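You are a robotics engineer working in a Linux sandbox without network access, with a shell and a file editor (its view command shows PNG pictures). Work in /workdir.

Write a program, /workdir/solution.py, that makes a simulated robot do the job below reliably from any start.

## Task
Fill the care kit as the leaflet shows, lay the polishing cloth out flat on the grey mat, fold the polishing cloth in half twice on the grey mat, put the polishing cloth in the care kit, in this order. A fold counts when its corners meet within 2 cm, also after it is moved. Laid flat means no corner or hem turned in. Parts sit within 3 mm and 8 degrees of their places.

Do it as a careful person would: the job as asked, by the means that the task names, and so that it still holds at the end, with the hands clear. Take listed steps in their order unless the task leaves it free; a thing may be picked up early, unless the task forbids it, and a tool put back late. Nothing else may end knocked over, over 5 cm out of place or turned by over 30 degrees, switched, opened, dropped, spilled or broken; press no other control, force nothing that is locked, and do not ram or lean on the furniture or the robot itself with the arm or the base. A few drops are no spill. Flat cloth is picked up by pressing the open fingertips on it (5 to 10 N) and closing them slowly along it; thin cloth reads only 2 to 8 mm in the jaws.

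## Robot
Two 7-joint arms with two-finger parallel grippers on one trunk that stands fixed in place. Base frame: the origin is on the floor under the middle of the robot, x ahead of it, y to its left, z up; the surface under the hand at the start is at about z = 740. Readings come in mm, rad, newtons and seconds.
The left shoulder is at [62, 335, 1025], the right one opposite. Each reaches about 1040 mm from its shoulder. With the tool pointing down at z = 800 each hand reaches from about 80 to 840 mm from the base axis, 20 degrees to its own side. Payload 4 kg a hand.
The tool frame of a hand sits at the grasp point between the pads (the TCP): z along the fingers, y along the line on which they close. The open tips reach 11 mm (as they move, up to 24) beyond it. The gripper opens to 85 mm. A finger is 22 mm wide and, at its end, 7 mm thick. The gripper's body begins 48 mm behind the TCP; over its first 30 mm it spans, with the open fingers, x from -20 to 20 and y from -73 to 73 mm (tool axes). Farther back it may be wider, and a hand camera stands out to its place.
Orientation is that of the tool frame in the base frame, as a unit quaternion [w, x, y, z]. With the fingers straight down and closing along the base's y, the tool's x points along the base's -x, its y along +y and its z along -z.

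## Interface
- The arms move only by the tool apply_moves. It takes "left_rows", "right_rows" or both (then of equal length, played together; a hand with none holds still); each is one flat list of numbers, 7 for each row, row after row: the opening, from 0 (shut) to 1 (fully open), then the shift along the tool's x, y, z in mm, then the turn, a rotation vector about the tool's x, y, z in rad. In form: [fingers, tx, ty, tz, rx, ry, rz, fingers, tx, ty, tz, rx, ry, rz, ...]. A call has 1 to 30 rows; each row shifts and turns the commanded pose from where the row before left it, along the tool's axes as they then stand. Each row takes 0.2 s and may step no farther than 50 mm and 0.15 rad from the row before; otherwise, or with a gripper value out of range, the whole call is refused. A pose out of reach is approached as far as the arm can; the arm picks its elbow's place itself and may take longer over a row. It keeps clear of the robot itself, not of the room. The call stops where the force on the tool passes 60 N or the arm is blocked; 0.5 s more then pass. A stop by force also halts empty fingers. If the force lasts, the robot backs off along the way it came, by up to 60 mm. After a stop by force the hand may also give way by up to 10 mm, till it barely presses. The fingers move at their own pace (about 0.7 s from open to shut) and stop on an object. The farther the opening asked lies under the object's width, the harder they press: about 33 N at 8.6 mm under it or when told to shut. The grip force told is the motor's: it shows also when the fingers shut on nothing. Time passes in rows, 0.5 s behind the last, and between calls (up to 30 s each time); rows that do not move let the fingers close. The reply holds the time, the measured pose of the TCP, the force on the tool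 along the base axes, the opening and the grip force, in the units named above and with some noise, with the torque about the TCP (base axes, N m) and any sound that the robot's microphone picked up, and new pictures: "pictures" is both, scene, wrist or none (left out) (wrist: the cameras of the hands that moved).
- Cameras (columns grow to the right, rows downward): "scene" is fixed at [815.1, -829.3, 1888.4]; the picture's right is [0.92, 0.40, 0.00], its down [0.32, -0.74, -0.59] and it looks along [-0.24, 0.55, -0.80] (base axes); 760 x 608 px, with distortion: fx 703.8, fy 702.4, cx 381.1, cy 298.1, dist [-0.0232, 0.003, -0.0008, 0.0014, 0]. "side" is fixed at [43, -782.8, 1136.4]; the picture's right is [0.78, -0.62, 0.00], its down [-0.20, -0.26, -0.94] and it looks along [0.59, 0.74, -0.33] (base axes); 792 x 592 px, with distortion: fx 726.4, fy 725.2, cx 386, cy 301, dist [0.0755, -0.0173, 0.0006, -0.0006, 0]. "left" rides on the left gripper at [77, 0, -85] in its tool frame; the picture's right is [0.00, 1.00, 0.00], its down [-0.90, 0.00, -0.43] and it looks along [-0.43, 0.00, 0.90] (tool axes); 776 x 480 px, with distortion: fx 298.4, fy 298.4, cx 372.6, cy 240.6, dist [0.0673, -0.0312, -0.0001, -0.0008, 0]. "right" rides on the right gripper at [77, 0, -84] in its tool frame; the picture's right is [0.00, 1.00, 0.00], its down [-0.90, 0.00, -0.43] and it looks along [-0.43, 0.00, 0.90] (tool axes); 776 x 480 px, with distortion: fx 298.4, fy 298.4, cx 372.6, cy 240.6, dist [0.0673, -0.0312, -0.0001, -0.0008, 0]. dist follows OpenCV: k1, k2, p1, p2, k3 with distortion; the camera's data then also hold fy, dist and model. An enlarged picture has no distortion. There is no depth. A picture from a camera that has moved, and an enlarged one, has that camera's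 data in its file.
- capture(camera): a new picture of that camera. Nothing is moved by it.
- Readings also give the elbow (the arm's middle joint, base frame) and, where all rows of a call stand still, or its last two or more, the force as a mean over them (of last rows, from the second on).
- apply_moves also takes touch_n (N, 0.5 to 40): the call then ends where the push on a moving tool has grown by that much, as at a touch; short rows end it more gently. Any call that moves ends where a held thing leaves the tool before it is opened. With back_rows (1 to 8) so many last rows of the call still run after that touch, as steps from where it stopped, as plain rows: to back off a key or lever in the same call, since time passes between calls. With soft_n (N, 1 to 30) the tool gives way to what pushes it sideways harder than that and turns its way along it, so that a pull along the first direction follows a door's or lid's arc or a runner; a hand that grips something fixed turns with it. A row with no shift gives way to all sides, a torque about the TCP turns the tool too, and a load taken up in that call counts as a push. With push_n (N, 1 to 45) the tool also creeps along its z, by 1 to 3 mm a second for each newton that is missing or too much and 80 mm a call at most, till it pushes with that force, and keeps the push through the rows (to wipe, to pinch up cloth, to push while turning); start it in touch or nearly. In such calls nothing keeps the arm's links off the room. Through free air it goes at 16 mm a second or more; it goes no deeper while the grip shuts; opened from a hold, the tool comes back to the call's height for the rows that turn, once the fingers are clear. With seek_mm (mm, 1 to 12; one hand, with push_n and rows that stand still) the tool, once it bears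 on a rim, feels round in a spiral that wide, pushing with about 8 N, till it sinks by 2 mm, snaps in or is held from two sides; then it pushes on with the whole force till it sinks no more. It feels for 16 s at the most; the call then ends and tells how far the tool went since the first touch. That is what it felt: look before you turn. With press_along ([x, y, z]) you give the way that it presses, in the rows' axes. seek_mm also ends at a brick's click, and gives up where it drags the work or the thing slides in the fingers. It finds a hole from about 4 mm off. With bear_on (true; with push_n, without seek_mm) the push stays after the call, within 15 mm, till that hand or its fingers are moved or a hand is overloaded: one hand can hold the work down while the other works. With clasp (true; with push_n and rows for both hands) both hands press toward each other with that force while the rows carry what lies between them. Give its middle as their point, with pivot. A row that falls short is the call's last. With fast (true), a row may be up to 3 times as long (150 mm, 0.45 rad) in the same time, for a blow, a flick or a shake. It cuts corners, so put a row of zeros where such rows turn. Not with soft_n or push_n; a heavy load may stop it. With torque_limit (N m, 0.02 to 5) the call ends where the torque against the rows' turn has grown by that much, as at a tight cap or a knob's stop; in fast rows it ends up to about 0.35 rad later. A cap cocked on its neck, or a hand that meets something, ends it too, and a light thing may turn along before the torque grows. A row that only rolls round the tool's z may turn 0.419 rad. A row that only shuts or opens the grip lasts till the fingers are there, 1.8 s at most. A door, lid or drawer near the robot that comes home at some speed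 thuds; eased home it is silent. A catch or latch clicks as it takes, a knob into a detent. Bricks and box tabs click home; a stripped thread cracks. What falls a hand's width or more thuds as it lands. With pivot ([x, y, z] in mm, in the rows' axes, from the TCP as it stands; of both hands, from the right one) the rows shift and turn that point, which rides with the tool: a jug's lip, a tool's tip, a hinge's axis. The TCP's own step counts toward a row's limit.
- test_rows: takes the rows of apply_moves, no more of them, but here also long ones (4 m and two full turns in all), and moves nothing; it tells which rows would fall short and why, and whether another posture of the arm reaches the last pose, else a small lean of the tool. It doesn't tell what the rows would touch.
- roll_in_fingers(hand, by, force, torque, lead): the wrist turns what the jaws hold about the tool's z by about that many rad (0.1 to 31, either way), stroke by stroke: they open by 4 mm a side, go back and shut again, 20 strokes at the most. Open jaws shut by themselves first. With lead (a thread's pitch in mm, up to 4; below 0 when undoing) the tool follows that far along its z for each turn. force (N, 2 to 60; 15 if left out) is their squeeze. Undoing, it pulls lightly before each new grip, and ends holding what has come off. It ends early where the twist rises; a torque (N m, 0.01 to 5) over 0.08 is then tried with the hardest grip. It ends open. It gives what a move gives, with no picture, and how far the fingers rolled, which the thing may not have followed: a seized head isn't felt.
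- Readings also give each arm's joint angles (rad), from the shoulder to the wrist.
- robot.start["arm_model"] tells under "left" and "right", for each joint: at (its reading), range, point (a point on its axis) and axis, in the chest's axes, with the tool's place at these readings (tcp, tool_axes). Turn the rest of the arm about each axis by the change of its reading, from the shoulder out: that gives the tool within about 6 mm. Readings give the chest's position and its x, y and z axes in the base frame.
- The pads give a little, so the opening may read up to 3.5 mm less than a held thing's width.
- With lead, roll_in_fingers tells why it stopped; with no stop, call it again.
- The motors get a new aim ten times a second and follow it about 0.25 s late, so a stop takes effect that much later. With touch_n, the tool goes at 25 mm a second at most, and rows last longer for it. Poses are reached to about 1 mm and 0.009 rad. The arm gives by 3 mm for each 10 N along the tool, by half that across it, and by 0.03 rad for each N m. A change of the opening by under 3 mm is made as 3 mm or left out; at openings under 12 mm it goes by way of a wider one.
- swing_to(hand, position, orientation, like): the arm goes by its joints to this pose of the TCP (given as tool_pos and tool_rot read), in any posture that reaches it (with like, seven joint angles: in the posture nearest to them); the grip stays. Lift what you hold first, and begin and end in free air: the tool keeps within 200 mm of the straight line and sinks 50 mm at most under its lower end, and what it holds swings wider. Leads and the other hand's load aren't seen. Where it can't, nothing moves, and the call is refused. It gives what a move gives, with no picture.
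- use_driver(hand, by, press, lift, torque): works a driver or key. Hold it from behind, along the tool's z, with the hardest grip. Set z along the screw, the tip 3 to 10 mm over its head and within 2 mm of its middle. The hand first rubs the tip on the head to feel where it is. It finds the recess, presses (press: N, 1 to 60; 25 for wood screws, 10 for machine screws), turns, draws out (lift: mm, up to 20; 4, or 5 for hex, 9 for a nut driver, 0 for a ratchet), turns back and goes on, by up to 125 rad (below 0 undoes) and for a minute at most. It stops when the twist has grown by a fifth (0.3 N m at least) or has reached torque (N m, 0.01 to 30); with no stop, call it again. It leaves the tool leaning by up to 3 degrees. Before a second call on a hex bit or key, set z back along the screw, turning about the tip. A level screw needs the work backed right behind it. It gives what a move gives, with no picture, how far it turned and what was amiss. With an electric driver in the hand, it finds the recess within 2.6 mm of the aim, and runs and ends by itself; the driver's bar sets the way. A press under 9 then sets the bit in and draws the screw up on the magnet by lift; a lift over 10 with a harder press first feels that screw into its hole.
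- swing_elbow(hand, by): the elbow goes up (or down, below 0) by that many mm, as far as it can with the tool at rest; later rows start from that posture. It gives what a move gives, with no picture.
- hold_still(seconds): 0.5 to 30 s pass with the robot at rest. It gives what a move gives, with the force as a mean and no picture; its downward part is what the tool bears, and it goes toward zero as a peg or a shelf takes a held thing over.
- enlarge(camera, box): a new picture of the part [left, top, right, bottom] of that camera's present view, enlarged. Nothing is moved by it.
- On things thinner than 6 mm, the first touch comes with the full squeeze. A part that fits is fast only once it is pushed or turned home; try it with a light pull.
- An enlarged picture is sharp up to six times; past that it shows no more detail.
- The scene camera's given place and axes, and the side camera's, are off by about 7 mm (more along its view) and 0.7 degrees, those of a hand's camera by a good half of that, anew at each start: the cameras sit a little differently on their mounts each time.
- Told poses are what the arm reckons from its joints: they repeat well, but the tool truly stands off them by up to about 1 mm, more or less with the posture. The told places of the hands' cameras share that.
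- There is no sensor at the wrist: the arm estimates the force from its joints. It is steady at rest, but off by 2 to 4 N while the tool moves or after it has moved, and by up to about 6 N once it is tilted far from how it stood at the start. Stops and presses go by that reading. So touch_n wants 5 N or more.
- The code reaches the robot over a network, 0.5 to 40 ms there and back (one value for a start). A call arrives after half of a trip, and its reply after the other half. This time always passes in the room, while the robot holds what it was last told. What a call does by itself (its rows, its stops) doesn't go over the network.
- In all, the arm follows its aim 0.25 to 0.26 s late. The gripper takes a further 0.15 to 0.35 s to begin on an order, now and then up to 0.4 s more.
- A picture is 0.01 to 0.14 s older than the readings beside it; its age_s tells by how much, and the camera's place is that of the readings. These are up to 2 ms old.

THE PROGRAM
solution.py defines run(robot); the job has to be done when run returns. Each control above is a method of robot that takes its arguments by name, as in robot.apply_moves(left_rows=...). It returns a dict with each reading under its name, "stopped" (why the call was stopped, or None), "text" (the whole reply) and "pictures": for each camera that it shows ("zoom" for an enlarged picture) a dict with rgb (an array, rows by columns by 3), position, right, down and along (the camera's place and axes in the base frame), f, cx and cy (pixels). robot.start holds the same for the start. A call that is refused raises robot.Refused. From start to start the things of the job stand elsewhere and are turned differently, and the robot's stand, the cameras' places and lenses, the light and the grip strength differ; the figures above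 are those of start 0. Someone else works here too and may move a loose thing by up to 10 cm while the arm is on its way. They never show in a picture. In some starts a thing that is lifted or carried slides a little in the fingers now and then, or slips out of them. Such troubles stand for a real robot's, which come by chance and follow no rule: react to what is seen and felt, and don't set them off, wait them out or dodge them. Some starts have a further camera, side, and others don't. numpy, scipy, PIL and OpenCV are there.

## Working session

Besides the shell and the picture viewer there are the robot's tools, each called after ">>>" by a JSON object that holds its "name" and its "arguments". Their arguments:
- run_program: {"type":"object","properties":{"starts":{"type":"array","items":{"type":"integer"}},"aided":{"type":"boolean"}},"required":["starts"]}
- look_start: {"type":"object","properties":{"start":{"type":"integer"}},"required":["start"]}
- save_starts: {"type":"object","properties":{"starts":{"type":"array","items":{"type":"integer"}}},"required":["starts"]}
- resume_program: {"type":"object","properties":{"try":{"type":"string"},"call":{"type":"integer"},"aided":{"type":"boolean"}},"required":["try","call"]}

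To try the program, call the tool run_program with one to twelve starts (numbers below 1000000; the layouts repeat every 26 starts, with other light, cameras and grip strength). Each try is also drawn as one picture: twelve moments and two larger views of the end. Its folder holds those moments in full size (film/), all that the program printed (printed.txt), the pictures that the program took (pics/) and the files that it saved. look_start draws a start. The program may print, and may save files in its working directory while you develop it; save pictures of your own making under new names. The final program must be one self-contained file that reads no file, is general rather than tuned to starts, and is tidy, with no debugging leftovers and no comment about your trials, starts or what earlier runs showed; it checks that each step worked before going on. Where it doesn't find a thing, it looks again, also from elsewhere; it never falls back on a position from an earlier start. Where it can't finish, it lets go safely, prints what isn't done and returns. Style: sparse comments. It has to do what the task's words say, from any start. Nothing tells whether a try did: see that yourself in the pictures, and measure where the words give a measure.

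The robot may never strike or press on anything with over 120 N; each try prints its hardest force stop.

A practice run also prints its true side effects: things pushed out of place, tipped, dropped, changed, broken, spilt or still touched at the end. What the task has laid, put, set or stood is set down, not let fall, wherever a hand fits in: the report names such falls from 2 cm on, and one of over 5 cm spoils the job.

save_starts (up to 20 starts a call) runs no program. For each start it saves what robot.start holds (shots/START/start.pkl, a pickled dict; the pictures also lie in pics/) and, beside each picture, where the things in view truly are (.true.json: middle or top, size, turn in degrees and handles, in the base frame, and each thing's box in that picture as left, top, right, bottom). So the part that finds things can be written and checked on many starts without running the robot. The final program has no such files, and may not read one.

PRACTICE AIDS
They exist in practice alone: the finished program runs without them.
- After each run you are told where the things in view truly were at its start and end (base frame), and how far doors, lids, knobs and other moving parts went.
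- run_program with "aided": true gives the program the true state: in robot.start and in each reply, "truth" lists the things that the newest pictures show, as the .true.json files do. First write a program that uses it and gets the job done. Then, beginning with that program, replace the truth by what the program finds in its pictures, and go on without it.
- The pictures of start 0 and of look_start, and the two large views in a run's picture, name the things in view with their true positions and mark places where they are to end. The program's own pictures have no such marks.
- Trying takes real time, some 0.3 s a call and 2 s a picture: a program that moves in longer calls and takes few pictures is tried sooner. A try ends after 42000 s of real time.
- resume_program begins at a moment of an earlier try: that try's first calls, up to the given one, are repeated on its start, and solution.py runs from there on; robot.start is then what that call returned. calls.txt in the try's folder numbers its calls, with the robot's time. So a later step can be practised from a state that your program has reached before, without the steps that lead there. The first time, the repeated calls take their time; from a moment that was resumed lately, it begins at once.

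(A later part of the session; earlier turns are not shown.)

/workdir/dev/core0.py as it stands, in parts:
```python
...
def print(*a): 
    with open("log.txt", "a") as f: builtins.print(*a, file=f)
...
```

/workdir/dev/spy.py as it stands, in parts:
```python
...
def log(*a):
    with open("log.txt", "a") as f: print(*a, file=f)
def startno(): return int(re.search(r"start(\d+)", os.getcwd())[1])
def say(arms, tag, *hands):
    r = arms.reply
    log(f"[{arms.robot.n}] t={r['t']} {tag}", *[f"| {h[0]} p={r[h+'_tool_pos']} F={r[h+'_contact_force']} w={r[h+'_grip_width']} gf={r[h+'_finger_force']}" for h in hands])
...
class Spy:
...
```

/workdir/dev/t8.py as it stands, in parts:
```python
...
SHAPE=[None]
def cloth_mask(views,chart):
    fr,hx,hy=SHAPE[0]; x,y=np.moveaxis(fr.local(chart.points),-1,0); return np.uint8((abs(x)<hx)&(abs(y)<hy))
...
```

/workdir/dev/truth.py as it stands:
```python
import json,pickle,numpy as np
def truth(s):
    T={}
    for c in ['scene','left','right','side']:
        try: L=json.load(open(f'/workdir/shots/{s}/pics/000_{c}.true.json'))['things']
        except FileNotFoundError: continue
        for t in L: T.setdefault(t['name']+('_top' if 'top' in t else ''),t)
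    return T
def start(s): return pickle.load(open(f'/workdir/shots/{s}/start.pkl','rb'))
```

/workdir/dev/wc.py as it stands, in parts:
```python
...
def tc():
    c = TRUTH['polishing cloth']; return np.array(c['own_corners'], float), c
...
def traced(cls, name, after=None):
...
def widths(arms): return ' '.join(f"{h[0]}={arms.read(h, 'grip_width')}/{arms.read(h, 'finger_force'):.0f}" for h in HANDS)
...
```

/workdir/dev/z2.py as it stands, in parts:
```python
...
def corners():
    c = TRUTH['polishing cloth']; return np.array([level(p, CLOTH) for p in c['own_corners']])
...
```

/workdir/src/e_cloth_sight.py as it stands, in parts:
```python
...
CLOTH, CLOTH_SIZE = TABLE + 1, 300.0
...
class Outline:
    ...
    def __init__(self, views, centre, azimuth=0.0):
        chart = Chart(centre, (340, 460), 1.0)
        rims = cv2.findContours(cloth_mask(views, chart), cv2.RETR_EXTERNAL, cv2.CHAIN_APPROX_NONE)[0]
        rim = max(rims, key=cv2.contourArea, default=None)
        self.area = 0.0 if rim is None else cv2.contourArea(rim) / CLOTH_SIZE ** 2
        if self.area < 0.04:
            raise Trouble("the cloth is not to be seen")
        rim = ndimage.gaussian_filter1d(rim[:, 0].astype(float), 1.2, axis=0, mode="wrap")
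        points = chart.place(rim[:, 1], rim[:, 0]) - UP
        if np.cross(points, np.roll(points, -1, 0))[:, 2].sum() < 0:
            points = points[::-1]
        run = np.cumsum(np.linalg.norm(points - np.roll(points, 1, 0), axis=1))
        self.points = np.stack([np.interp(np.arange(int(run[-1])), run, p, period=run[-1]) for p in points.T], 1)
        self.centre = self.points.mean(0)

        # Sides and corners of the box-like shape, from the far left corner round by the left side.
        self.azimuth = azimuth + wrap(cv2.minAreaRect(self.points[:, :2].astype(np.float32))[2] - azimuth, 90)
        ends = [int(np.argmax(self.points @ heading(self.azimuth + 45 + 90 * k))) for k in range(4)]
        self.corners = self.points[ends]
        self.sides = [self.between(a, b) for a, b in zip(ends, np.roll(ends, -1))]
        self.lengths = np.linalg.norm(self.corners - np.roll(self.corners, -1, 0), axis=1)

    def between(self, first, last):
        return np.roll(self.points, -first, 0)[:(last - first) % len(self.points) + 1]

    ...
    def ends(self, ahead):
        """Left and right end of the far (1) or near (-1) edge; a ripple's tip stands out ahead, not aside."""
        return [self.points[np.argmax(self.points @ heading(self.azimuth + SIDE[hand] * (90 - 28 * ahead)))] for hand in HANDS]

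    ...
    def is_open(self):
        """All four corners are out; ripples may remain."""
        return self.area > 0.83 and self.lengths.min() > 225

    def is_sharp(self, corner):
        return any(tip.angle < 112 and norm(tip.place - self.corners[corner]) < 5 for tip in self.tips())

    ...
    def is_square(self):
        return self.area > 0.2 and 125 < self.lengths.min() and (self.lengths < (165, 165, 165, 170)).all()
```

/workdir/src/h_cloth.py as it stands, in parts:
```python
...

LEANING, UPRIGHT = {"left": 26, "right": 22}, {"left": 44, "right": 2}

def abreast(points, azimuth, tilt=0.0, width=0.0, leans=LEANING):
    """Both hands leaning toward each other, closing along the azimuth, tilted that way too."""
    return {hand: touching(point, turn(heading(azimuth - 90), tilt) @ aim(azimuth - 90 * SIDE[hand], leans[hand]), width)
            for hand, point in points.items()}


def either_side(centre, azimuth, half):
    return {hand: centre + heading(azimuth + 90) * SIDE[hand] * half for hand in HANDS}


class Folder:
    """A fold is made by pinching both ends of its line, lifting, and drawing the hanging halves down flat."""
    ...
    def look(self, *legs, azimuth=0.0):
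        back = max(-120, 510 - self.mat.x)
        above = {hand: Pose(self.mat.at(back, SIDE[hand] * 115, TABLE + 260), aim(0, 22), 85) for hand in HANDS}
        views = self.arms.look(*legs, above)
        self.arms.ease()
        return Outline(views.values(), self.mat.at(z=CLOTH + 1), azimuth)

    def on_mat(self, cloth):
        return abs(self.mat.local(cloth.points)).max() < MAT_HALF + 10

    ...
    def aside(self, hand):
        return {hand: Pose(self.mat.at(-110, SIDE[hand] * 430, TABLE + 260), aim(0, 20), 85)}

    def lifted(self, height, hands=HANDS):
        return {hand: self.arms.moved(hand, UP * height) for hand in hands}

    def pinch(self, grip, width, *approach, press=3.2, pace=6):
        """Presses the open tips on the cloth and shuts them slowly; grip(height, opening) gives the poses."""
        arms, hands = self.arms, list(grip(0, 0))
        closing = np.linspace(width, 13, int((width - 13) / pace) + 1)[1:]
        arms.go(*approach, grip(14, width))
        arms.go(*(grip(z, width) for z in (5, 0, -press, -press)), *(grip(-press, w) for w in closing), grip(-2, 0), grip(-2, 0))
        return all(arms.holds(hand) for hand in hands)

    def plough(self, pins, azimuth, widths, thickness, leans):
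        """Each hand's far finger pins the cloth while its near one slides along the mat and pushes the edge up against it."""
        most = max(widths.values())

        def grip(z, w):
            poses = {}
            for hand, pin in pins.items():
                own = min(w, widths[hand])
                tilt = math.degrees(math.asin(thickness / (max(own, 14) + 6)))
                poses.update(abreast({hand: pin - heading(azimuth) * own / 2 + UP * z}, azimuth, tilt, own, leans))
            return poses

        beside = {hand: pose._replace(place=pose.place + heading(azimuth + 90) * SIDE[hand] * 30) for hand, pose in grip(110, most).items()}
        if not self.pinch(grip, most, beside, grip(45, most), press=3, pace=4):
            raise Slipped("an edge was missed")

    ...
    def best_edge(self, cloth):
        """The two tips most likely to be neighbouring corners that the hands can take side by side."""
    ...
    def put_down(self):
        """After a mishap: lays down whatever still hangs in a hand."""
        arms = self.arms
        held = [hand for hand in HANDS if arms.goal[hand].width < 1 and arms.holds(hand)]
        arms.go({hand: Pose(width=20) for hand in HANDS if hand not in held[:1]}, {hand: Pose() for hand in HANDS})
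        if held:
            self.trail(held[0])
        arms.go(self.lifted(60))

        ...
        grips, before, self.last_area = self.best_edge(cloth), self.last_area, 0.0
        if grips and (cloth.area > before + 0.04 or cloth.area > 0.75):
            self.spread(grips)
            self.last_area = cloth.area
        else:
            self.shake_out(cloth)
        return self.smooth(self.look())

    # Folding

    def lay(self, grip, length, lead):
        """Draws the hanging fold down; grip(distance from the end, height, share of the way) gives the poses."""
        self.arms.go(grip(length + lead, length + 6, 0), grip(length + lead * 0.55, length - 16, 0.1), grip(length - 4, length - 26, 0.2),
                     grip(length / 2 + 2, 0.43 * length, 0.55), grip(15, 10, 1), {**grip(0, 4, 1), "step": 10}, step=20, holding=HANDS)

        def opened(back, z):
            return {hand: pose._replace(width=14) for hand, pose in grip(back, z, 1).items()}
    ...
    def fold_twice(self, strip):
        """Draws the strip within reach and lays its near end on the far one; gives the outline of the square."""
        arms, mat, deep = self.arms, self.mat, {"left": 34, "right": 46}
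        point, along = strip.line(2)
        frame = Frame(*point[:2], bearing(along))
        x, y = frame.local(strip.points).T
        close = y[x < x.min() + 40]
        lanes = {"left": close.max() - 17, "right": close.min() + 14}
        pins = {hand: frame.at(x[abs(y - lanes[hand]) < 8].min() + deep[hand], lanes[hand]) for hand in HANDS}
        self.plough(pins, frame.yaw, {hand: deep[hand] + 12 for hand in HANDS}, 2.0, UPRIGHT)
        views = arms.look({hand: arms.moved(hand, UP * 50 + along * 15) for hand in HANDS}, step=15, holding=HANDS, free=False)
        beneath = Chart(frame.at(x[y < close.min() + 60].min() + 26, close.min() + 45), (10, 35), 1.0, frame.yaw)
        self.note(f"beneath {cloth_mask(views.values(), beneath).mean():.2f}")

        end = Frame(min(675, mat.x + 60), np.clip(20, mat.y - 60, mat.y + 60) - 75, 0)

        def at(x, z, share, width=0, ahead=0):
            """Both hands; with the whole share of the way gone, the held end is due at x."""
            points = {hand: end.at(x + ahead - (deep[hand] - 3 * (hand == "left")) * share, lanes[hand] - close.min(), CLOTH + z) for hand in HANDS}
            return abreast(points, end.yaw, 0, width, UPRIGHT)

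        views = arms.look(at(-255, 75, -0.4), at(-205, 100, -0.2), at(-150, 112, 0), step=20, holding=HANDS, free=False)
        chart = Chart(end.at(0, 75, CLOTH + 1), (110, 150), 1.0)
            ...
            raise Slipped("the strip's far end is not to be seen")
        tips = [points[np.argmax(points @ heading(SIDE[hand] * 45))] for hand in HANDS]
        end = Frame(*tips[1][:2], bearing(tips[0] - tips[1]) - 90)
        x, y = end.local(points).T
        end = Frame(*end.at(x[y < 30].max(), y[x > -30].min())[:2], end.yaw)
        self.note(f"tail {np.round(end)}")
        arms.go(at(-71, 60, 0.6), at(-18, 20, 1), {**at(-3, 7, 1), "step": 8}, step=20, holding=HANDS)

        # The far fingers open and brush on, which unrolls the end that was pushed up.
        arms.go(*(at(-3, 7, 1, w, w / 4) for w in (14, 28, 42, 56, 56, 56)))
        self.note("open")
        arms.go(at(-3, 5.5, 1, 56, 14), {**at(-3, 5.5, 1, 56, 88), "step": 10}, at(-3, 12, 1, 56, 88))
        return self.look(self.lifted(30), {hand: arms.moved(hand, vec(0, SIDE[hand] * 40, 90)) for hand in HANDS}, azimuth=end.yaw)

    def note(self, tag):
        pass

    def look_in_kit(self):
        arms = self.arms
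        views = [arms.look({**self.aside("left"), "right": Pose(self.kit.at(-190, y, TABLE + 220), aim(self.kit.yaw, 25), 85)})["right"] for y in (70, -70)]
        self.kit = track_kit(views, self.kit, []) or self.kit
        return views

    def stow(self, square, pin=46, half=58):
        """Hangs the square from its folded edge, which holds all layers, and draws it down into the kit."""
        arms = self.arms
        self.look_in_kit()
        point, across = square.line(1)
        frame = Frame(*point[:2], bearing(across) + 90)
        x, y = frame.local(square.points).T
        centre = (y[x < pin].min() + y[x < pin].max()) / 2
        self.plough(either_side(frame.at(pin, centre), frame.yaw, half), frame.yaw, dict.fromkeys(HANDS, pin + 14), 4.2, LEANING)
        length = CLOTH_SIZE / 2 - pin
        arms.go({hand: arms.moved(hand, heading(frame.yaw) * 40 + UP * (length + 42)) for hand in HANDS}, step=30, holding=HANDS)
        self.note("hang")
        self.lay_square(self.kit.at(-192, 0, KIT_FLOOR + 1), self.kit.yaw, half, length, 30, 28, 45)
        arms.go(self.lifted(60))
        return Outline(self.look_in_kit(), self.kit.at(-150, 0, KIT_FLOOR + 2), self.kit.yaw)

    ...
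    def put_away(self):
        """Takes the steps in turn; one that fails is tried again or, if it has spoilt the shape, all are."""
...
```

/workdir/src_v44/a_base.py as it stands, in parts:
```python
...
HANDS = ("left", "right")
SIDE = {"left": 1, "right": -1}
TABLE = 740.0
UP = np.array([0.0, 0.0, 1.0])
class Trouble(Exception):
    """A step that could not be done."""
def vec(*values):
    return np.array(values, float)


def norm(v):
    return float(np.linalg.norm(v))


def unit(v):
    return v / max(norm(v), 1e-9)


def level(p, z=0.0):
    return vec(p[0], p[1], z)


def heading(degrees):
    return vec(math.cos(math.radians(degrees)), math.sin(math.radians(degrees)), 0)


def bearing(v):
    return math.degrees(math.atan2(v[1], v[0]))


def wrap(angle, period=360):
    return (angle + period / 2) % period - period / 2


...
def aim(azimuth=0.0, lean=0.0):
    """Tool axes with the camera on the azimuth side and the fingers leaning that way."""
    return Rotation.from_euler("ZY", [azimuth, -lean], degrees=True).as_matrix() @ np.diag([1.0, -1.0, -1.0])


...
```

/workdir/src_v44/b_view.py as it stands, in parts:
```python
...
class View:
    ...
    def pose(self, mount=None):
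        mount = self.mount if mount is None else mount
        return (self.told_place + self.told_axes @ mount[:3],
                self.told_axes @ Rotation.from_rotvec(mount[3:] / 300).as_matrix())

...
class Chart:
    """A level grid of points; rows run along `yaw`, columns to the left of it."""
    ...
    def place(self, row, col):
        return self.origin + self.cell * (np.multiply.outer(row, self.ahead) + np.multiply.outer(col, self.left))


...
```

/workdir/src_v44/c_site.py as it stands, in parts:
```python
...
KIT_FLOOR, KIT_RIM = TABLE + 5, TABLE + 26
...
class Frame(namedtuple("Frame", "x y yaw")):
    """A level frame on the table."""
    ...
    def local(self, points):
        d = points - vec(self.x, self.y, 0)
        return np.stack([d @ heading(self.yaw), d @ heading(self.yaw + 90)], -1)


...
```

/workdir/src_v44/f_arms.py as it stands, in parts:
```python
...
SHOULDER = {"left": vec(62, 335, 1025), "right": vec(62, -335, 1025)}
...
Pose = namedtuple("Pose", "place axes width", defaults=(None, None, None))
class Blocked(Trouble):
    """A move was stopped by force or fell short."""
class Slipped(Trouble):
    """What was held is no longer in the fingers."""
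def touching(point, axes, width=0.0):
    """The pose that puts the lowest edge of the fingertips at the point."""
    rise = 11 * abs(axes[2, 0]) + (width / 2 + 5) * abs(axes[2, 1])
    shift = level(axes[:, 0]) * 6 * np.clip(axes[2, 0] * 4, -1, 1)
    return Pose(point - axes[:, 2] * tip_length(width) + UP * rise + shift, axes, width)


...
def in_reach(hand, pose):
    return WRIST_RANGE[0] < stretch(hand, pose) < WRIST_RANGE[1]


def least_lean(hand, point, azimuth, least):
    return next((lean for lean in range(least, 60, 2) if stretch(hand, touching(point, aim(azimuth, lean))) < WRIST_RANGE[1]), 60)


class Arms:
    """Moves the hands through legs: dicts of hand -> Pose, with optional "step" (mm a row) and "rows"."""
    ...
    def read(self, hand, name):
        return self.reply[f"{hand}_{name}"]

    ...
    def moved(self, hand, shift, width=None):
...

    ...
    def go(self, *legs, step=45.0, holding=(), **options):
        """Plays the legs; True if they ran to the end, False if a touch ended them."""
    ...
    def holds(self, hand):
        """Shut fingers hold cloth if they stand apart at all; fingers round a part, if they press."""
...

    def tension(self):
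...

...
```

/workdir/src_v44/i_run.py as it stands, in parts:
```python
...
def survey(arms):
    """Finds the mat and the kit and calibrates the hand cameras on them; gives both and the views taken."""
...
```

View /workdir/view/z.png

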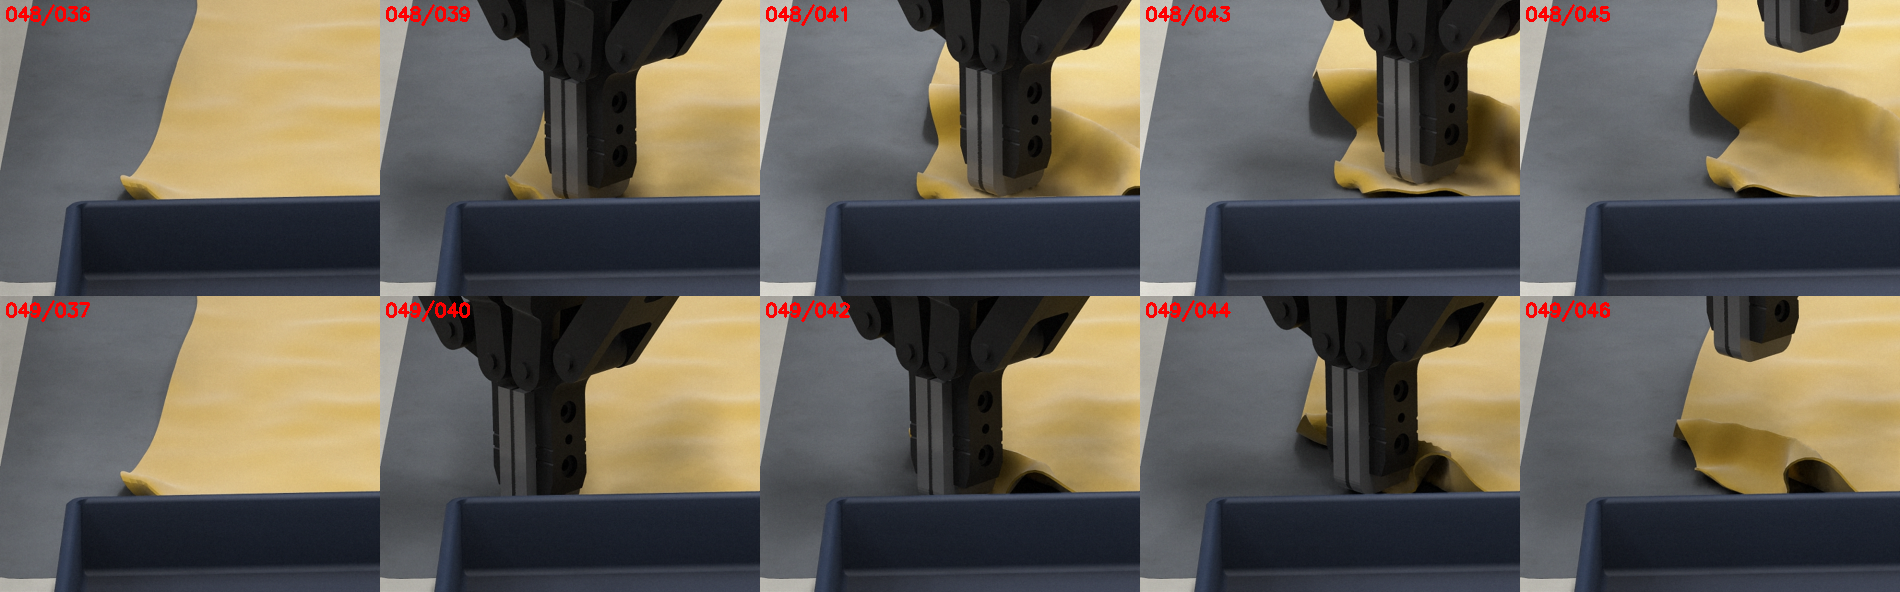

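```bash
cd /workdir; cp -r src src_v49; python - <<'E'
import re
s=open('src/h_cloth.py').read()
a=s.index('    def plough(self'); b=s.index('    # Folding')
new='''    def plough(self, pins, azimuth, widths, thickness, leans, again=False):
        """Each hand's far finger pins the cloth while its near one slides along the mat and pushes the edge up against it."""
        most = max(widths.values())

        def grip(z, w):
            poses = {}
            for hand, pin in pins.items():
                own = min(w, widths[hand])
                tilt = math.degrees(math.asin(thickness / (max(own, 14) + 6)))
                poses.update(abreast({hand: pin - heading(azimuth) * own / 2 + UP * z}, azimuth, tilt, own, leans))
            return poses

        beside = {hand: pose._replace(place=pose.place + heading(azimuth + 90) * SIDE[hand] * 30) for hand, pose in grip(110, most).items()}
        approach = [grip(2, w) for w in np.linspace(0, most, 8)] if again else [beside, grip(45, most)]
        if not self.pinch(grip, most, *approach, press=V["press"], pace=4):
            raise Slipped("an edge was missed")

    def unpinch(self, grip, width):
        """Opens the tips on the cloth, which smooths the pleat out again."""
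        openings = [0, 0, *np.linspace(0, width, int(width / 10) + 1)[1:], width, width]
        self.arms.go(*(grip(-1.4, w) for w in openings), *(grip(z, width) for z in (4, 13, 31)))

    # Laying flat

    def corner_grip(self, hand, tip, way, inset=0.0):
        """Pinch point, closing direction and tool axes next to a tip, or None where the hand can't work."""
        point = tip + way * (V["tail"] + self.CORNER_PINCH / 2) - np.cross(UP, way) * SIDE[hand] * inset
        x, y = self.mat.local(point)
        azimuth = wrap(bearing(way) + 90 * SIDE[hand])
        lean = least_lean(hand, point + UP * 40, azimuth, 20 if x > 110 else 10)
        axes = aim(azimuth, lean)
        if abs(azimuth) > 80 or lean > 50 or not (-215 < x < 180 and -180 < y < 340 and in_reach(hand, touching(point, axes))):
            return None
        return point, way, axes

    def edge_grips(self, cloth, ends):
        """Grips at both ends of the stretch of rim between two of its points."""
        grips = {hand: self.corner_grip(hand, cloth.points[i], cloth.along(i, -50 * SIDE[hand]), V["inset"]) for hand, i in ends.items()}
        return all(grips.values()) and grips

    def tail_grip(self, hand, cloth):
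        tip = cloth.points[cloth.extreme(90 * SIDE[hand])]
        way = cloth.points[np.linalg.norm(cloth.points - tip, axis=1) < 70].mean(0) - tip
        grip = self.corner_grip(hand, tip, unit(unit(way) - vec(0, SIDE[hand] * 0.3, 0)))
        if grip is None:
            raise Blocked("the cloth's tail is out of reach")
        return grip

    def far_edge(self, cloth):
        """The two tips on the far side that are most likely neighbouring corners."""
        best, tips = (4.0, None), cloth.tips()
        for right in tips:
            for left in tips:
                rim, way = len(cloth.between(right.index, left.index)), left.place - right.place
                if rim < 345 and norm(way) > 190 and way[1] > 0.55 * norm(way):
                    passed = sum(tip.angle < 110 for tip in tips if 0 < (tip.index - right.index) % len(cloth.points) < rim - 1)
                    doubt = (abs(rim - 290) / 25 + max(0, rim - norm(way) - 45) / 15 + abs(way[0]) / 150 + passed
                             + sum(max(0, abs(tip.angle - 90) - 8) for tip in (left, right)) / 20)
                    if doubt < best[0]:
                        best = doubt, {"left": left, "right": right}
        return best[1]

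    def spread(self, grips, span=CLOTH_SIZE, length=290, ahead=1):
        """Lifts the cloth by two corners, pulls them apart and draws it down over the mat, ahead or backward."""
        arms, mat, width = self.arms, self.mat, self.CORNER_PINCH
        if not grips:
            raise Blocked("a corner is out of reach")
        gap = norm(grips["left"][0] - grips["right"][0])
        drift = np.clip((gap - (span - 2 * V["tail"] - width - 30)) / 2 / width, 0, 0.5)
        end = (-130, 118)[ahead > 0]

        def grip(z, w):
            return {hand: touching(point + way * drift * (width - w) + UP * z, axes, w) for hand, (point, way, axes) in grips.items()}

        def apart(back, z, half, w=0):
            points = either_side(mat.at(end - back * ahead, 0, TABLE + z), mat.yaw, half)
            least = np.interp(end - back * ahead, (-130, 100), (10, 20))
            lean = max(least_lean(hand, level(point, TABLE + max(z, 30)) + vec(10, 0, 0), mat.yaw, int(least)) for hand, point in points.items())
            return {hand: touching(point, aim(mat.yaw, lean), w) for hand, point in points.items()}

        if not self.pinch(grip, width, grip(100, width)):
            raise Slipped("a corner was missed")
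        taut = span / 2 - V["tail"] - width
        half, drag = min(gap / 2, taut - 6), (10, V["drag"])[ahead > 0]
        back, top = length + drag + 30, length + 30
        arms.go(self.lifted(40), apart(back - 130, top - 90, half - 4), apart(back, top, half), {**apart(back, top, half), "rows": 3}, holding=HANDS)
        self.note("hung")
        slack = arms.tension()
        while half < taut + 20 and arms.tension() - slack < 3:
            half += 2.5
            arms.go(apart(back, top, half), {**apart(back, top, half), "rows": 2}, holding=HANDS)
        self.note(f"half {half - taut} {arms.tension() - slack:.1f}")
        half -= 1.5
        arms.go(apart(length - 70 + drag, length - 70, half), apart(60 + drag / 3, 60, half), apart(-6, 20, half),
                {**apart(2, 5, half - 7), "step": 6}, step=35, holding=HANDS)
        self.unpinch(lambda z, w: apart(2 - w / 10, z, half - 7 + w / 2, w), width + 16)

    def stroke(self, strokes):
        """Draws the shut fingertips over the cloth; strokes: hand -> (start, shift, depth)."""
        axes = {hand: aim(0, max(least_lean(hand, point + UP * 30, 0, 12) for point in (start, start + shift)))
                for hand, (start, shift, _) in strokes.items()}
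        rows = 3 + int(max(norm(shift) for _, shift, _ in strokes.values()) / 10)

        def at(share, z=0):
            return {hand: touching(start + shift * share + UP * (z or -depth), axes[hand], 0) for hand, (start, shift, depth) in strokes.items()}

        self.arms.go(at(0, 70), at(0, 25), {**at(0), "step": 9}, at(0), {**at(1), "rows": rows}, at(1), {**at(1, 25), "step": 10})

    def tug(self, cloth, ahead):
        """Pulls the far (1) or near (-1) corners outward, each by what its two sides lack."""
        left, right = cloth.ends(ahead)
        across, lack = unit(left - right), max(0, CLOTH_SIZE + 1 - norm(left - right))
        out = np.cross(across, UP) * ahead
        self.stroke({hand: (corner - out * 9 - across * SIDE[hand] * 11,
                            across * SIDE[hand] * lack / 2 + out * np.clip(CLOTH_SIZE - 2 - length, 2, 24), 1.8)
                     for hand, corner, length in zip(HANDS, (left, right), cloth.lengths[[0, 2]])})

    def brush(self, cloth, corner):
        """One hand pins the cloth while the other brushes a corner outward."""
        tip, out = cloth.corners[corner], heading(cloth.azimuth + 45 + 90 * corner)
        reach = min(35, (160 - self.mat.local(tip)[0]) / out[0]) if out[0] > 0 else 35
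        self.stroke({HANDS[corner > 1]: (tip - out * 62, out * (62 + reach), -0.3), HANDS[corner < 2]: (tip - out * 280, np.zeros(3), 2.2)})

    def trail(self, hand, first, last):
        """Lets the cloth hang from one hand and draws it out across the mat, from one y to another."""
        arms, other, sense = self.arms, HANDS[hand == "left"], np.sign(last - first)

        def at(y, z, w=0):
            point = self.mat.at(-70, y + sense * w / 2, CLOTH + z)
            azimuth = bearing(point - SHOULDER[hand]) * min(1, max(z, 0) / 250)
            return {hand: touching(point, aim(azimuth, least_lean(hand, level(point, CLOTH + max(z, 40)), azimuth, 10 + int(z / 16))), w)}

        high = max(arms.goal[hand].place[2], TABLE + 200)
        arms.go({other: Pose(level(arms.goal[other].place, high))}, self.aside(other))
        arms.go({hand: Pose(level(arms.goal[hand].place, high))}, at(first + 60 * sense, 380), at(first, 445), {**at(first, 445), "rows": 3},
                *(at(first + (last - first) * s, 445 - 425 * s) for s in (0.35, 0.7, 1)), {**at(last - 7 * sense, 5), "step": 6}, step=35, holding=[hand])
        self.unpinch(lambda z, w: at(last - 7 * sense, z, w), self.CORNER_PINCH + 8)

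    def pick(self, hand, point, axes):
        def grip(z, w):
            return {hand: touching(point + UP * z, axes, w)}

        self.arms.go(self.aside(HANDS[hand == "left"]))
        if not self.pinch(grip, self.CORNER_PINCH, grip(120, self.CORNER_PINCH)):
            raise Slipped("the cloth was missed")

    def shake_out(self, cloth):
        """A trailed cloth ends in a corner, and trailed from that in the opposite one; hung between those two, it shows a third."""
        x, y = self.kit.local(cloth.centre)
        if y < 115:
            self.pick("right", self.kit.at(np.clip(x, -215, -90), np.clip(y, -55, 55), KIT_FLOOR + 3), aim(self.kit.yaw, 10))
            self.trail("right", -300, 130)
            cloth = self.look()
        x, y = self.mat.local(cloth.inside).T
        spots = cloth.inside[(abs(x + 20) < 150) & (y > -150)]
        if not len(spots):
            raise Trouble("the cloth is out of reach")
        point = max(self.chance.choice(spots, 8), key=lambda spot: norm(spot - cloth.centre))
        self.pick("left", point + UP, aim(0, least_lean("left", point + UP * 120, 0, 10)))
        self.trail("left", 310, -160)
        point, _, axes = self.tail_grip("left", self.look())
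        self.pick("left", point, axes)
        self.trail("left", -190, 280)
        cloth = self.look()
        self.spread({hand: self.tail_grip(hand, cloth) for hand in HANDS}, CLOTH_SIZE * 2 ** 0.5, CLOTH_SIZE / 2 ** 0.5, -1)
        cloth = self.look()
        self.spread(self.edge_grips(cloth, {"left": cloth.extreme(90), "right": cloth.extreme(0)}))

    def put_down(self):
        """After a mishap: lays down whatever still hangs in a hand."""
        arms = self.arms
        held = [hand for hand in HANDS if arms.goal[hand].width < 1 and arms.holds(hand)]
        arms.go({hand: Pose(width=20) for hand in HANDS if hand not in held[:1]}, {hand: Pose() for hand in HANDS})
        if held:
            self.trail(held[0], *{"left": (-190, 280), "right": (-300, 130)}[held[0]])
        arms.go(self.lifted(60))

    def smooth(self, cloth):
        """Works ripples and turned corners out of a cloth that lies open."""
        brushed, tugs = [], 0
        while cloth.is_open() and self.on_mat(cloth):
            blunt = [k for k in range(4) if not cloth.is_sharp(k) and brushed.count(k) < 1 + (tugs > 0)]
            short = [k for k in range(4) if cloth.lengths[[k - 1, k]].min() < 282 and k not in brushed]
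            if blunt or short and tugs > 2:
                brushed.append((blunt + short)[0])
                self.brush(cloth, brushed[-1])
            elif tugs < 4 and (cloth.lengths < (287, 292, 287, 290)).any():
                far = cloth.lengths[3] < 290 or cloth.lengths[1] >= 292 and self.mat.local(cloth.corners)[:, 0].min() < -172
                self.tug(cloth, 1 if far else -1)
                tugs += 1
            else:
                break
            cloth = self.look()
        return cloth

    def flatten(self, cloth):
        """One round: spreads the cloth by its far edge or, where that has stopped helping, shakes it out."""
        tips, before, self.last_area = self.far_edge(cloth), self.last_area, cloth.area
        if not tips or cloth.area < before + 0.04:
            self.last_area = 0.0
            self.shake_out(cloth)
            return self.smooth(self.look())
        if norm(tips["left"].place - tips["right"].place) < 270:
            self.stroke({hand: (tip.place + tip.inward * 13, -tip.inward * V["pre"], 1.8) for hand, tip in tips.items()})
            cloth = self.look()
            tips = {hand: min(cloth.tips(), key=lambda new: norm(new.place - tip.place + tip.inward * V["pre"]), default=tip) for hand, tip in tips.items()}
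        self.spread(self.edge_grips(cloth, {hand: tip.index for hand, tip in tips.items()}))
        return self.smooth(self.look())

'''
s=s[:a]+new+s[b:]
old=s[s.index("        self.plough(pins, frame.yaw, {hand: deep[hand] + 12"):s.index("        end = Frame(min(675")]
s=s.replace(old,'''        bare = Chart(frame.at(x[y < close.min() + 40].min() + 15, close.min() + 20), (8, 12), 1.0, frame.yaw)
        for attempt in range(3):
            self.plough(pins, frame.yaw, {hand: deep[hand] + 12 for hand in HANDS}, V["thick"] + attempt, UPRIGHT, attempt > 0)
            left_behind = cloth_mask(arms.look({"right": Pose()}, free=False).values(), bare).mean()
            self.note(f"bare {left_behind:.2f}")
            if left_behind < 0.4:
                break
        views = arms.look({hand: arms.moved(hand, UP * 50 + along * 15) for hand in HANDS}, step=15, holding=HANDS, free=False)
        beneath = Chart(frame.at(x[y < close.min() + 60].min() + 26, close.min() + 45), (10, 35), 1.0, frame.yaw)
        self.note(f"beneath {cloth_mask(views.values(), beneath).mean():.2f}")

''')
old=s[s.index("        # The far fingers open and brush on"):s.index("    def note(self")]
s=s.replace(old,'''        # One hand pins the fold while the other opens and brushes on, which unrolls the end that was pushed up.
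        for hand, pin in (("right", at(-3, 1, 1)["left"]), ("left", at(-3, 1, 1, 56, 70)["right"])):
            legs = [at(-3, 7, 1, w, w / 4) for w in (0, 14, 28, 42, 56, 56, 56)] + [at(-3, V["sweep"], 1, 56, 14)]
            arms.go(*({HANDS[hand == "left"]: pin, hand: leg[hand]} for leg in legs),
                    {hand: at(-3, V["sweep"], 1, 56, 88)[hand], "step": 10}, {hand: at(-3, 16, 1, 56, 88)[hand]}, {hand: at(-3, 16, 1, 56, 70)[hand]})
        return self.look(self.lifted(30), {hand: arms.moved(hand, vec(0, SIDE[hand] * 40, 90)) for hand in HANDS}, azimuth=end.yaw)

''')
s=s.replace("def stow(self, square, pin=46, half=58):","def stow(self, square, half=56):").replace("        arms = self.arms\n        self.look_in_kit()","        arms, pin = self.arms, V[\"pin\"]\n        self.look_in_kit()").replace("pin + 14), 4.2, LEANING)","pin + 14), 2.0, LEANING)")
s=s.replace("LEANING, UPRIGHT =","V = dict(press=4, tail=12.5, inset=11, drag=26, pre=26, thick=2.4, sweep=5, pin=42)\nLEANING, UPRIGHT =")
open('src/h_cloth.py','w').write(s)

s=open('src/e_cloth_sight.py').read()
s=s.replace('''        rims = cv2.findContours(cloth_mask(views, chart), cv2.RETR_EXTERNAL, cv2.CHAIN_APPROX_NONE)[0]
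''','''        mask = cloth_mask(views, chart)
        self.inside = chart.points[cv2.distanceTransform(mask, cv2.DIST_L2, 3) > 22] - UP
        rims = cv2.findContours(mask, cv2.RETR_EXTERNAL, cv2.CHAIN_APPROX_NONE)[0]
''')
s=s.replace("ends = [int(np.argmax(self.points @ heading(self.azimuth + 45 + 90 * k))) for k in range(4)]","ends = [self.extreme(self.azimuth + 45 + 90 * k) for k in range(4)]")
s=s.replace('''    def between(self''','''    def extreme(self, azimuth):
        return int(np.argmax(self.points @ heading(azimuth)))

    def along(self, index, steps):
        return unit(self.points[(index + steps) % len(self.points)] - self.points[index])

    def between(self''')
s=s.replace("self.points[np.argmax(self.points @ heading(self.azimuth + SIDE[hand] * (90 - 28 * ahead)))]","self.points[self.extreme(self.azimuth + SIDE[hand] * (90 - 28 * ahead))]")
s=s.replace("return self.area > 0.2 and 125 < self.lengths.min() and (self.lengths < (165, 165, 165, 170)).all()","return 0.21 < self.area < 0.266 and 122 < self.lengths.min() and self.lengths.max() < 161")
open('src/e_cloth_sight.py','w').write(s)
E
cat dev/t8.py dev/fake.py; cat dev/pv.py
```

```text
# dry run with made-up outlines: catches plain bugs and reach trouble
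import sys,os; sys.path.insert(0,'/workdir/dev')
from fake import Fake
from truth import start
import inspect
os.makedirs('/tmp/start0',exist_ok=True); os.chdir('/tmp/start0'); open('log.txt','w')
exec(''.join(open('/workdir/src/'+f).read() for f in sorted(os.listdir('/workdir/src')) if f[0]<'i'))
SHAPE=[None]
def cloth_mask(views,chart):
    fr,hx,hy=SHAPE[0]; x,y=np.moveaxis(fr.local(chart.points),-1,0); return np.uint8((abs(x)<hx)&(abs(y)<hy))
class F(Fake):
    def apply_moves(s,**k):
        for h in HANDS:
            rows=k.get(h+'_rows')
            if not rows: continue
            p=np.array(s.r[h+'_tool_pos']); q=s.r[h+'_tool_rot']; A=Rotation.from_quat([*q[1:],q[0]]); L=[]
            for w in np.reshape(rows,(-1,7)):
                p=p+A.apply(w[1:4]); A=A*Rotation.from_rotvec(w[4:]); L.append(stretch(h,Pose(p,A.as_matrix())))
            if max(L)>712 or min(L)<280: print('   reach',h,int(min(L)),int(max(L)),[f.function for f in inspect.stack()[2:5]])
        k.pop('pictures',None); return Fake.apply_moves(s,**k)
Arms.look=lambda self,*legs,free=True,**o:(self.go(*legs,**o),{h:None for h in HANDS})[1]
Arms.ease=lambda self:None
track_kit=lambda v,k,e:k
for mx in (565,615,665,715):
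  for my in (-60,-10,40,90):
    print(mx,my); rb=F(start(0)); arms=Arms(rb); mat=Frame(mx,my,0); kit=Frame(mx+92,my-322,0); f=Folder(arms,mat,kit)
    for h in HANDS: arms.swing(h,Pose(vec(520,SIDE[h]*230,1000),aim(0,28)))
    SHAPE[0]=(Frame(mx,my,0),135,140); cloth=f.look(); g=f.best_edge(cloth); print('   edge x',g and round(g['left'][0][0]-mx)); f.spread(g); f.look(); f.tug(cloth,1); f.look(); f.tug(cloth,-1)
    SHAPE[0]=(Frame(mx,my,0),148,148); cloth=f.look()
    az=np.interp(mx,(565,615),(11,20)); e=vec(mx-np.interp(mx,(565,615),(30,43))-8,np.clip(70,my-5,my+120),0)+heading(az-90)*70
    SHAPE[0]=(Frame(*e[:2],az),150,74); strip=f.fold_once(cloth); ok=f.reached(2,strip)
    SHAPE[0]=(Frame(min(680,mx+60)-75,np.clip(20,my-60,my+60),0),74,74); sq=f.fold_twice(strip); ok2=f.reached(3,sq)
    SHAPE[0]=(Frame(*kit.at(-160)[:2],0),74,74); r=f.stow(sq); print('  t',rb.r['t'],ok,ok2,f.reached(4,r))
"""Kinematic stand-in for the robot, to catch plain bugs before a run."""
import sys,os,pickle,numpy as np
from scipy.spatial.transform import Rotation as R
sys.path.insert(0,'/workdir/dev')
class Fake:
    class Refused(Exception): pass
    def __init__(s,start):
        s.start=start; s.r=dict(start); s.rows=0; s.calls=0; s.script=[]
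    def apply_moves(s,left_rows=None,right_rows=None,**k):
        r=dict(s.r); s.calls+=1
        if left_rows and right_rows: assert len(left_rows)==len(right_rows)
        for h,rows in(('left',left_rows),('right',right_rows)):
            if not rows: continue
            rows=np.array(rows).reshape(-1,7); assert 1<=len(rows)<=30 and np.isfinite(rows).all(); n=len(rows)
            p=np.array(r[h+'_tool_pos']); q=r[h+'_tool_rot']; A=R.from_quat([*q[1:],q[0]])
            for w in rows:
                assert np.linalg.norm(w[1:4])<=50 and np.linalg.norm(w[4:])<=.15
                p=p+A.apply(w[1:4]); A=A*R.from_rotvec(w[4:])
            q=A.as_quat(); r[h+'_tool_pos']=p.tolist(); r[h+'_tool_rot']=[q[3],*q[:3]]; r[h+'_grip_width']=max(2.4,w[0]*85)
        r['t']=round(r['t']+n*.2+.5,1); r['stopped']=None; r['text']=''; r['pictures']={}
        if k.get('pictures'): r['pictures']=s.script.pop(0) if s.script else s.last
        if r['pictures']: s.last=r['pictures']
        s.r=r; return r
    def swing_to(s,hand,position,orientation,like):
        r=dict(s.r); r[hand+'_tool_pos']=position; r[hand+'_tool_rot']=orientation; r['text']=''; r['pictures']={}; s.r=r; return r
import sys,pickle,glob,json,cv2,os,numpy as np
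sys.path.insert(0,'/workdir/dev'); from mont import mont
for f in sorted(glob.glob('/workdir/src/[a-e]_*.py')): exec(open(f).read())
def views_of(run):
    """yields (call, hand, View, truth, reply) for the wrist pictures of a run made with the Spy"""
    txt=open(run+'/log.txt').read(); m=re.search(r"(\{'left.*?\})",txt)
    M=eval(m[1],{'array':np.array}) if m else {h:np.zeros(6) for h in HANDS}
    pics={}
    for j in glob.glob(run+'/pics/*.json'):
        if j.endswith(('left.json','right.json')):
            d=json.load(open(j)); pics[j]=np.array(d['position'],float)
    used=set()
    for p in sorted(glob.glob(run+'/r*.pkl')):
        r,T=pickle.load(open(p,'rb'))
        for h,pic in r['pictures'].items():
            if h not in HANDS: continue
            c=[j for j in sorted(pics) if j.endswith(h+'.json') and j not in used and np.abs(pics[j]-pic['position']).max()<0.2]
            if not c: continue
            used.add(c[0]); pic=dict(pic,rgb=cv2.imread(c[0][:-4]+'png')[...,::-1])
            w,x,y,z=r[h+'_tool_rot']
            v=View(pic,np.array(M[h],float),(vec(*r[h+'_tool_pos']),Rotation.from_quat([x,y,z,w]).as_matrix(),min(85,r[h+'_grip_width']))); v.file=c[0][:-4]+'png'
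            yield int(p[-7:-4]),h,v,T,r
```

```bash
cd /workdir; python - <<'E'
s=open('src/h_cloth.py').read()
s=s.replace('''        gap = norm(grips["left"][0] - grips["right"][0])
        drift = np.clip((gap - (span - 2 * V["tail"] - width - 30)) / 2 / width, 0, 0.5)
''','''        half, taut = norm(grips["left"][0] - grips["right"][0]) / 2, span / 2 - V["tail"] - width
        drift = np.clip((half - taut + 3) / width, 0, 0.5)
''').replace('''        taut = span / 2 - V["tail"] - width
        half, drag = min(gap / 2, taut - 6),''','''        half, drag = min(half, taut - 6),''')
open('src/h_cloth.py','w').write(s)
s=open('dev/t8.py').read()
s=s.replace("g=f.best_edge(cloth); print('   edge x',g and round(g['left'][0][0]-mx)); f.spread(g); f.look(); f.tug(cloth,1); f.look(); f.tug(cloth,-1)",
"f.flatten(cloth); f.look(); f.tug(cloth,1); f.look(); f.tug(cloth,-1); [f.brush(cloth,k) for k in range(4)]; rec(f,mx,my)")
s=s.replace("for mx in (565,615,665,715):","""def rec(f,mx,my):
    look=f.look; shapes=[(Frame(mx-70,my,0),60,130),(Frame(mx-70,my+60,0),40,190),(Frame(mx-70,my+110,0),40,200),(Frame(mx-130,my,45),150,150)]
    def fake(*a,**k):
        if shapes: SHAPE[0]=shapes.pop(0)
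        return look(*a,**k)
    SHAPE[0]=(Frame(*f.kit.at(-160)[:2],0),74,74); c=look(); f.look=fake
    try: f.shake_out(c)
    except Trouble as e: print('   rec',repr(e),len(shapes))
    f.look=look
Arms.holds=lambda s,h:True
for mx in (565,615,665,715):""")
open('dev/t8.py','w').write(s)
E
cat > dev/w1.py <<'E'
class Enough(Exception): pass
A, B = {}, dict(drag=70, tail=18, pin=34, sweep=4)
PLAN = {364: A, 366: A, 383: A, 386: B, 365: B, 372: B, 379: A, 371: B,
        368: dict(drop='one'), 375: dict(drop='both', **B), 378: dict(drop='one', **B), 367: dict(drop='first')}
_reached = Folder.reached
def reached(self, stage, cloth):
    r = _reached(self, stage, cloth)
    if stage: log('   reached', stage, bool(r))
    if not r and (stage > 1 and stage > self.stage or self.arms.reply['t'] > LIMIT) or r and stage == 1 and 'drop' in V: raise Enough()
    return r
Folder.reached = reached
_put_down = Folder.put_down
def put_down(self):
    import sys; log('   MISHAP', repr(sys.exc_info()[1])[:150]); _put_down(self)
Folder.put_down = put_down
_note = Folder.note
def note(self, tag):
    _note(self, tag)
    if tag == 'hung' and V.get('drop') in ('one', 'both'):
        if V['drop'] == 'both':
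            self.arms.go({h: self.arms.moved(h, vec(190, 0, -60)) for h in HANDS})
        self.arms.go({h: Pose(width=20) for h in (HANDS if V['drop'] == 'both' else ['right'])}, {'right': Pose(), 'rows': 3}); V['drop'] = 'done'; self.last_area = 1
        raise Slipped('forced')
Folder.note = note
def pinch(self, grip, width, *approach, press=3.2, pace=6):
    arms, hands = self.arms, list(grip(0, 0))
    closing = np.linspace(width, 13, int((width - 13) / pace) + 1)[1:]
    arms.go(*approach, grip(14, width), *([grip(14, width)] * 3 * (pace == 4)))
    down = [grip(z, width) for z in (5, 0, -press, -press)]
    if pace == 4:
        def wrench(): return {h: np.r_[arms.read(h, 'contact_force')[2], arms.pose(h).axes[:, 0] @ arms.read(h, 'torque') * 100] for h in hands}
        a = wrench(); arms.go(*down, down[-1], down[-1]); b = wrench(); down = []; log('   load', {h: b[h] - a[h] for h in hands})
    arms.go(*down, *(grip(-press, w) for w in closing), grip(-2, 0), grip(-2, 0))
    log('   pinch', width, widths(arms))
    return all(arms.holds(hand) for hand in hands)
Folder.pinch = pinch
for name in ('brush', 'trail', 'stroke'): traced(Folder, name)
LIMIT = 190
def run(robot):
    V.update(PLAN.get(startno(), {})); robot = Spy(robot); arms = Arms(robot); mat, kit, views = survey(arms); f = Folder(arms, mat, kit); log(V)
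    if V.get('drop') == 'first': f.last_area = 1
    try:
        f.put_away(); log('DONE', arms.reply['t'], tc()[0].tolist())
    except (Trouble, Enough) as e:
        log('TROUBLE', repr(e)); say(arms, 'trouble', *HANDS)
E
python dev/t8.py 2>&1 | tail -70
```

```text
565 -60
  t 260.9 True True True
565 -10
  t 260.7 True True True
565 40
  t 261.3 True True True
565 90
  t 261.1 True True True
615 -60
  t 261.9 True True True
615 -10
   reach right 632 712 ['fold_twice', '<module>']
  t 262.1 True True True
615 40
   reach right 632 712 ['fold_twice', '<module>']
  t 262.5 True True True
615 90
   reach right 637 716 ['fold_twice', '<module>']
  t 262.3 True True True
665 -60
  t 263.1 True True True
665 -10
   reach right 637 717 ['fold_twice', '<module>']
  t 263.3 True True True
665 40
   reach right 543 713 ['pinch', 'spread', 'shake_out']
   reach right 637 717 ['fold_twice', '<module>']
  t 263.3 True True True
665 90
   reach right 641 721 ['fold_twice', '<module>']
  t 263.7 True True True
715 -60
  t 264.1 True True True
715 -10
   reach right 556 714 ['pinch', 'spread', 'shake_out']
   reach right 637 717 ['fold_twice', '<module>']
  t 263.9 True True True
715 40
   reach right 574 713 ['pinch', 'spread', 'shake_out']
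   reach right 637 717 ['fold_twice', '<module>']
  t 263.7 True True True
715 90
   reach right 641 721 ['fold_twice', '<module>']
  t 263.5 True True True
```

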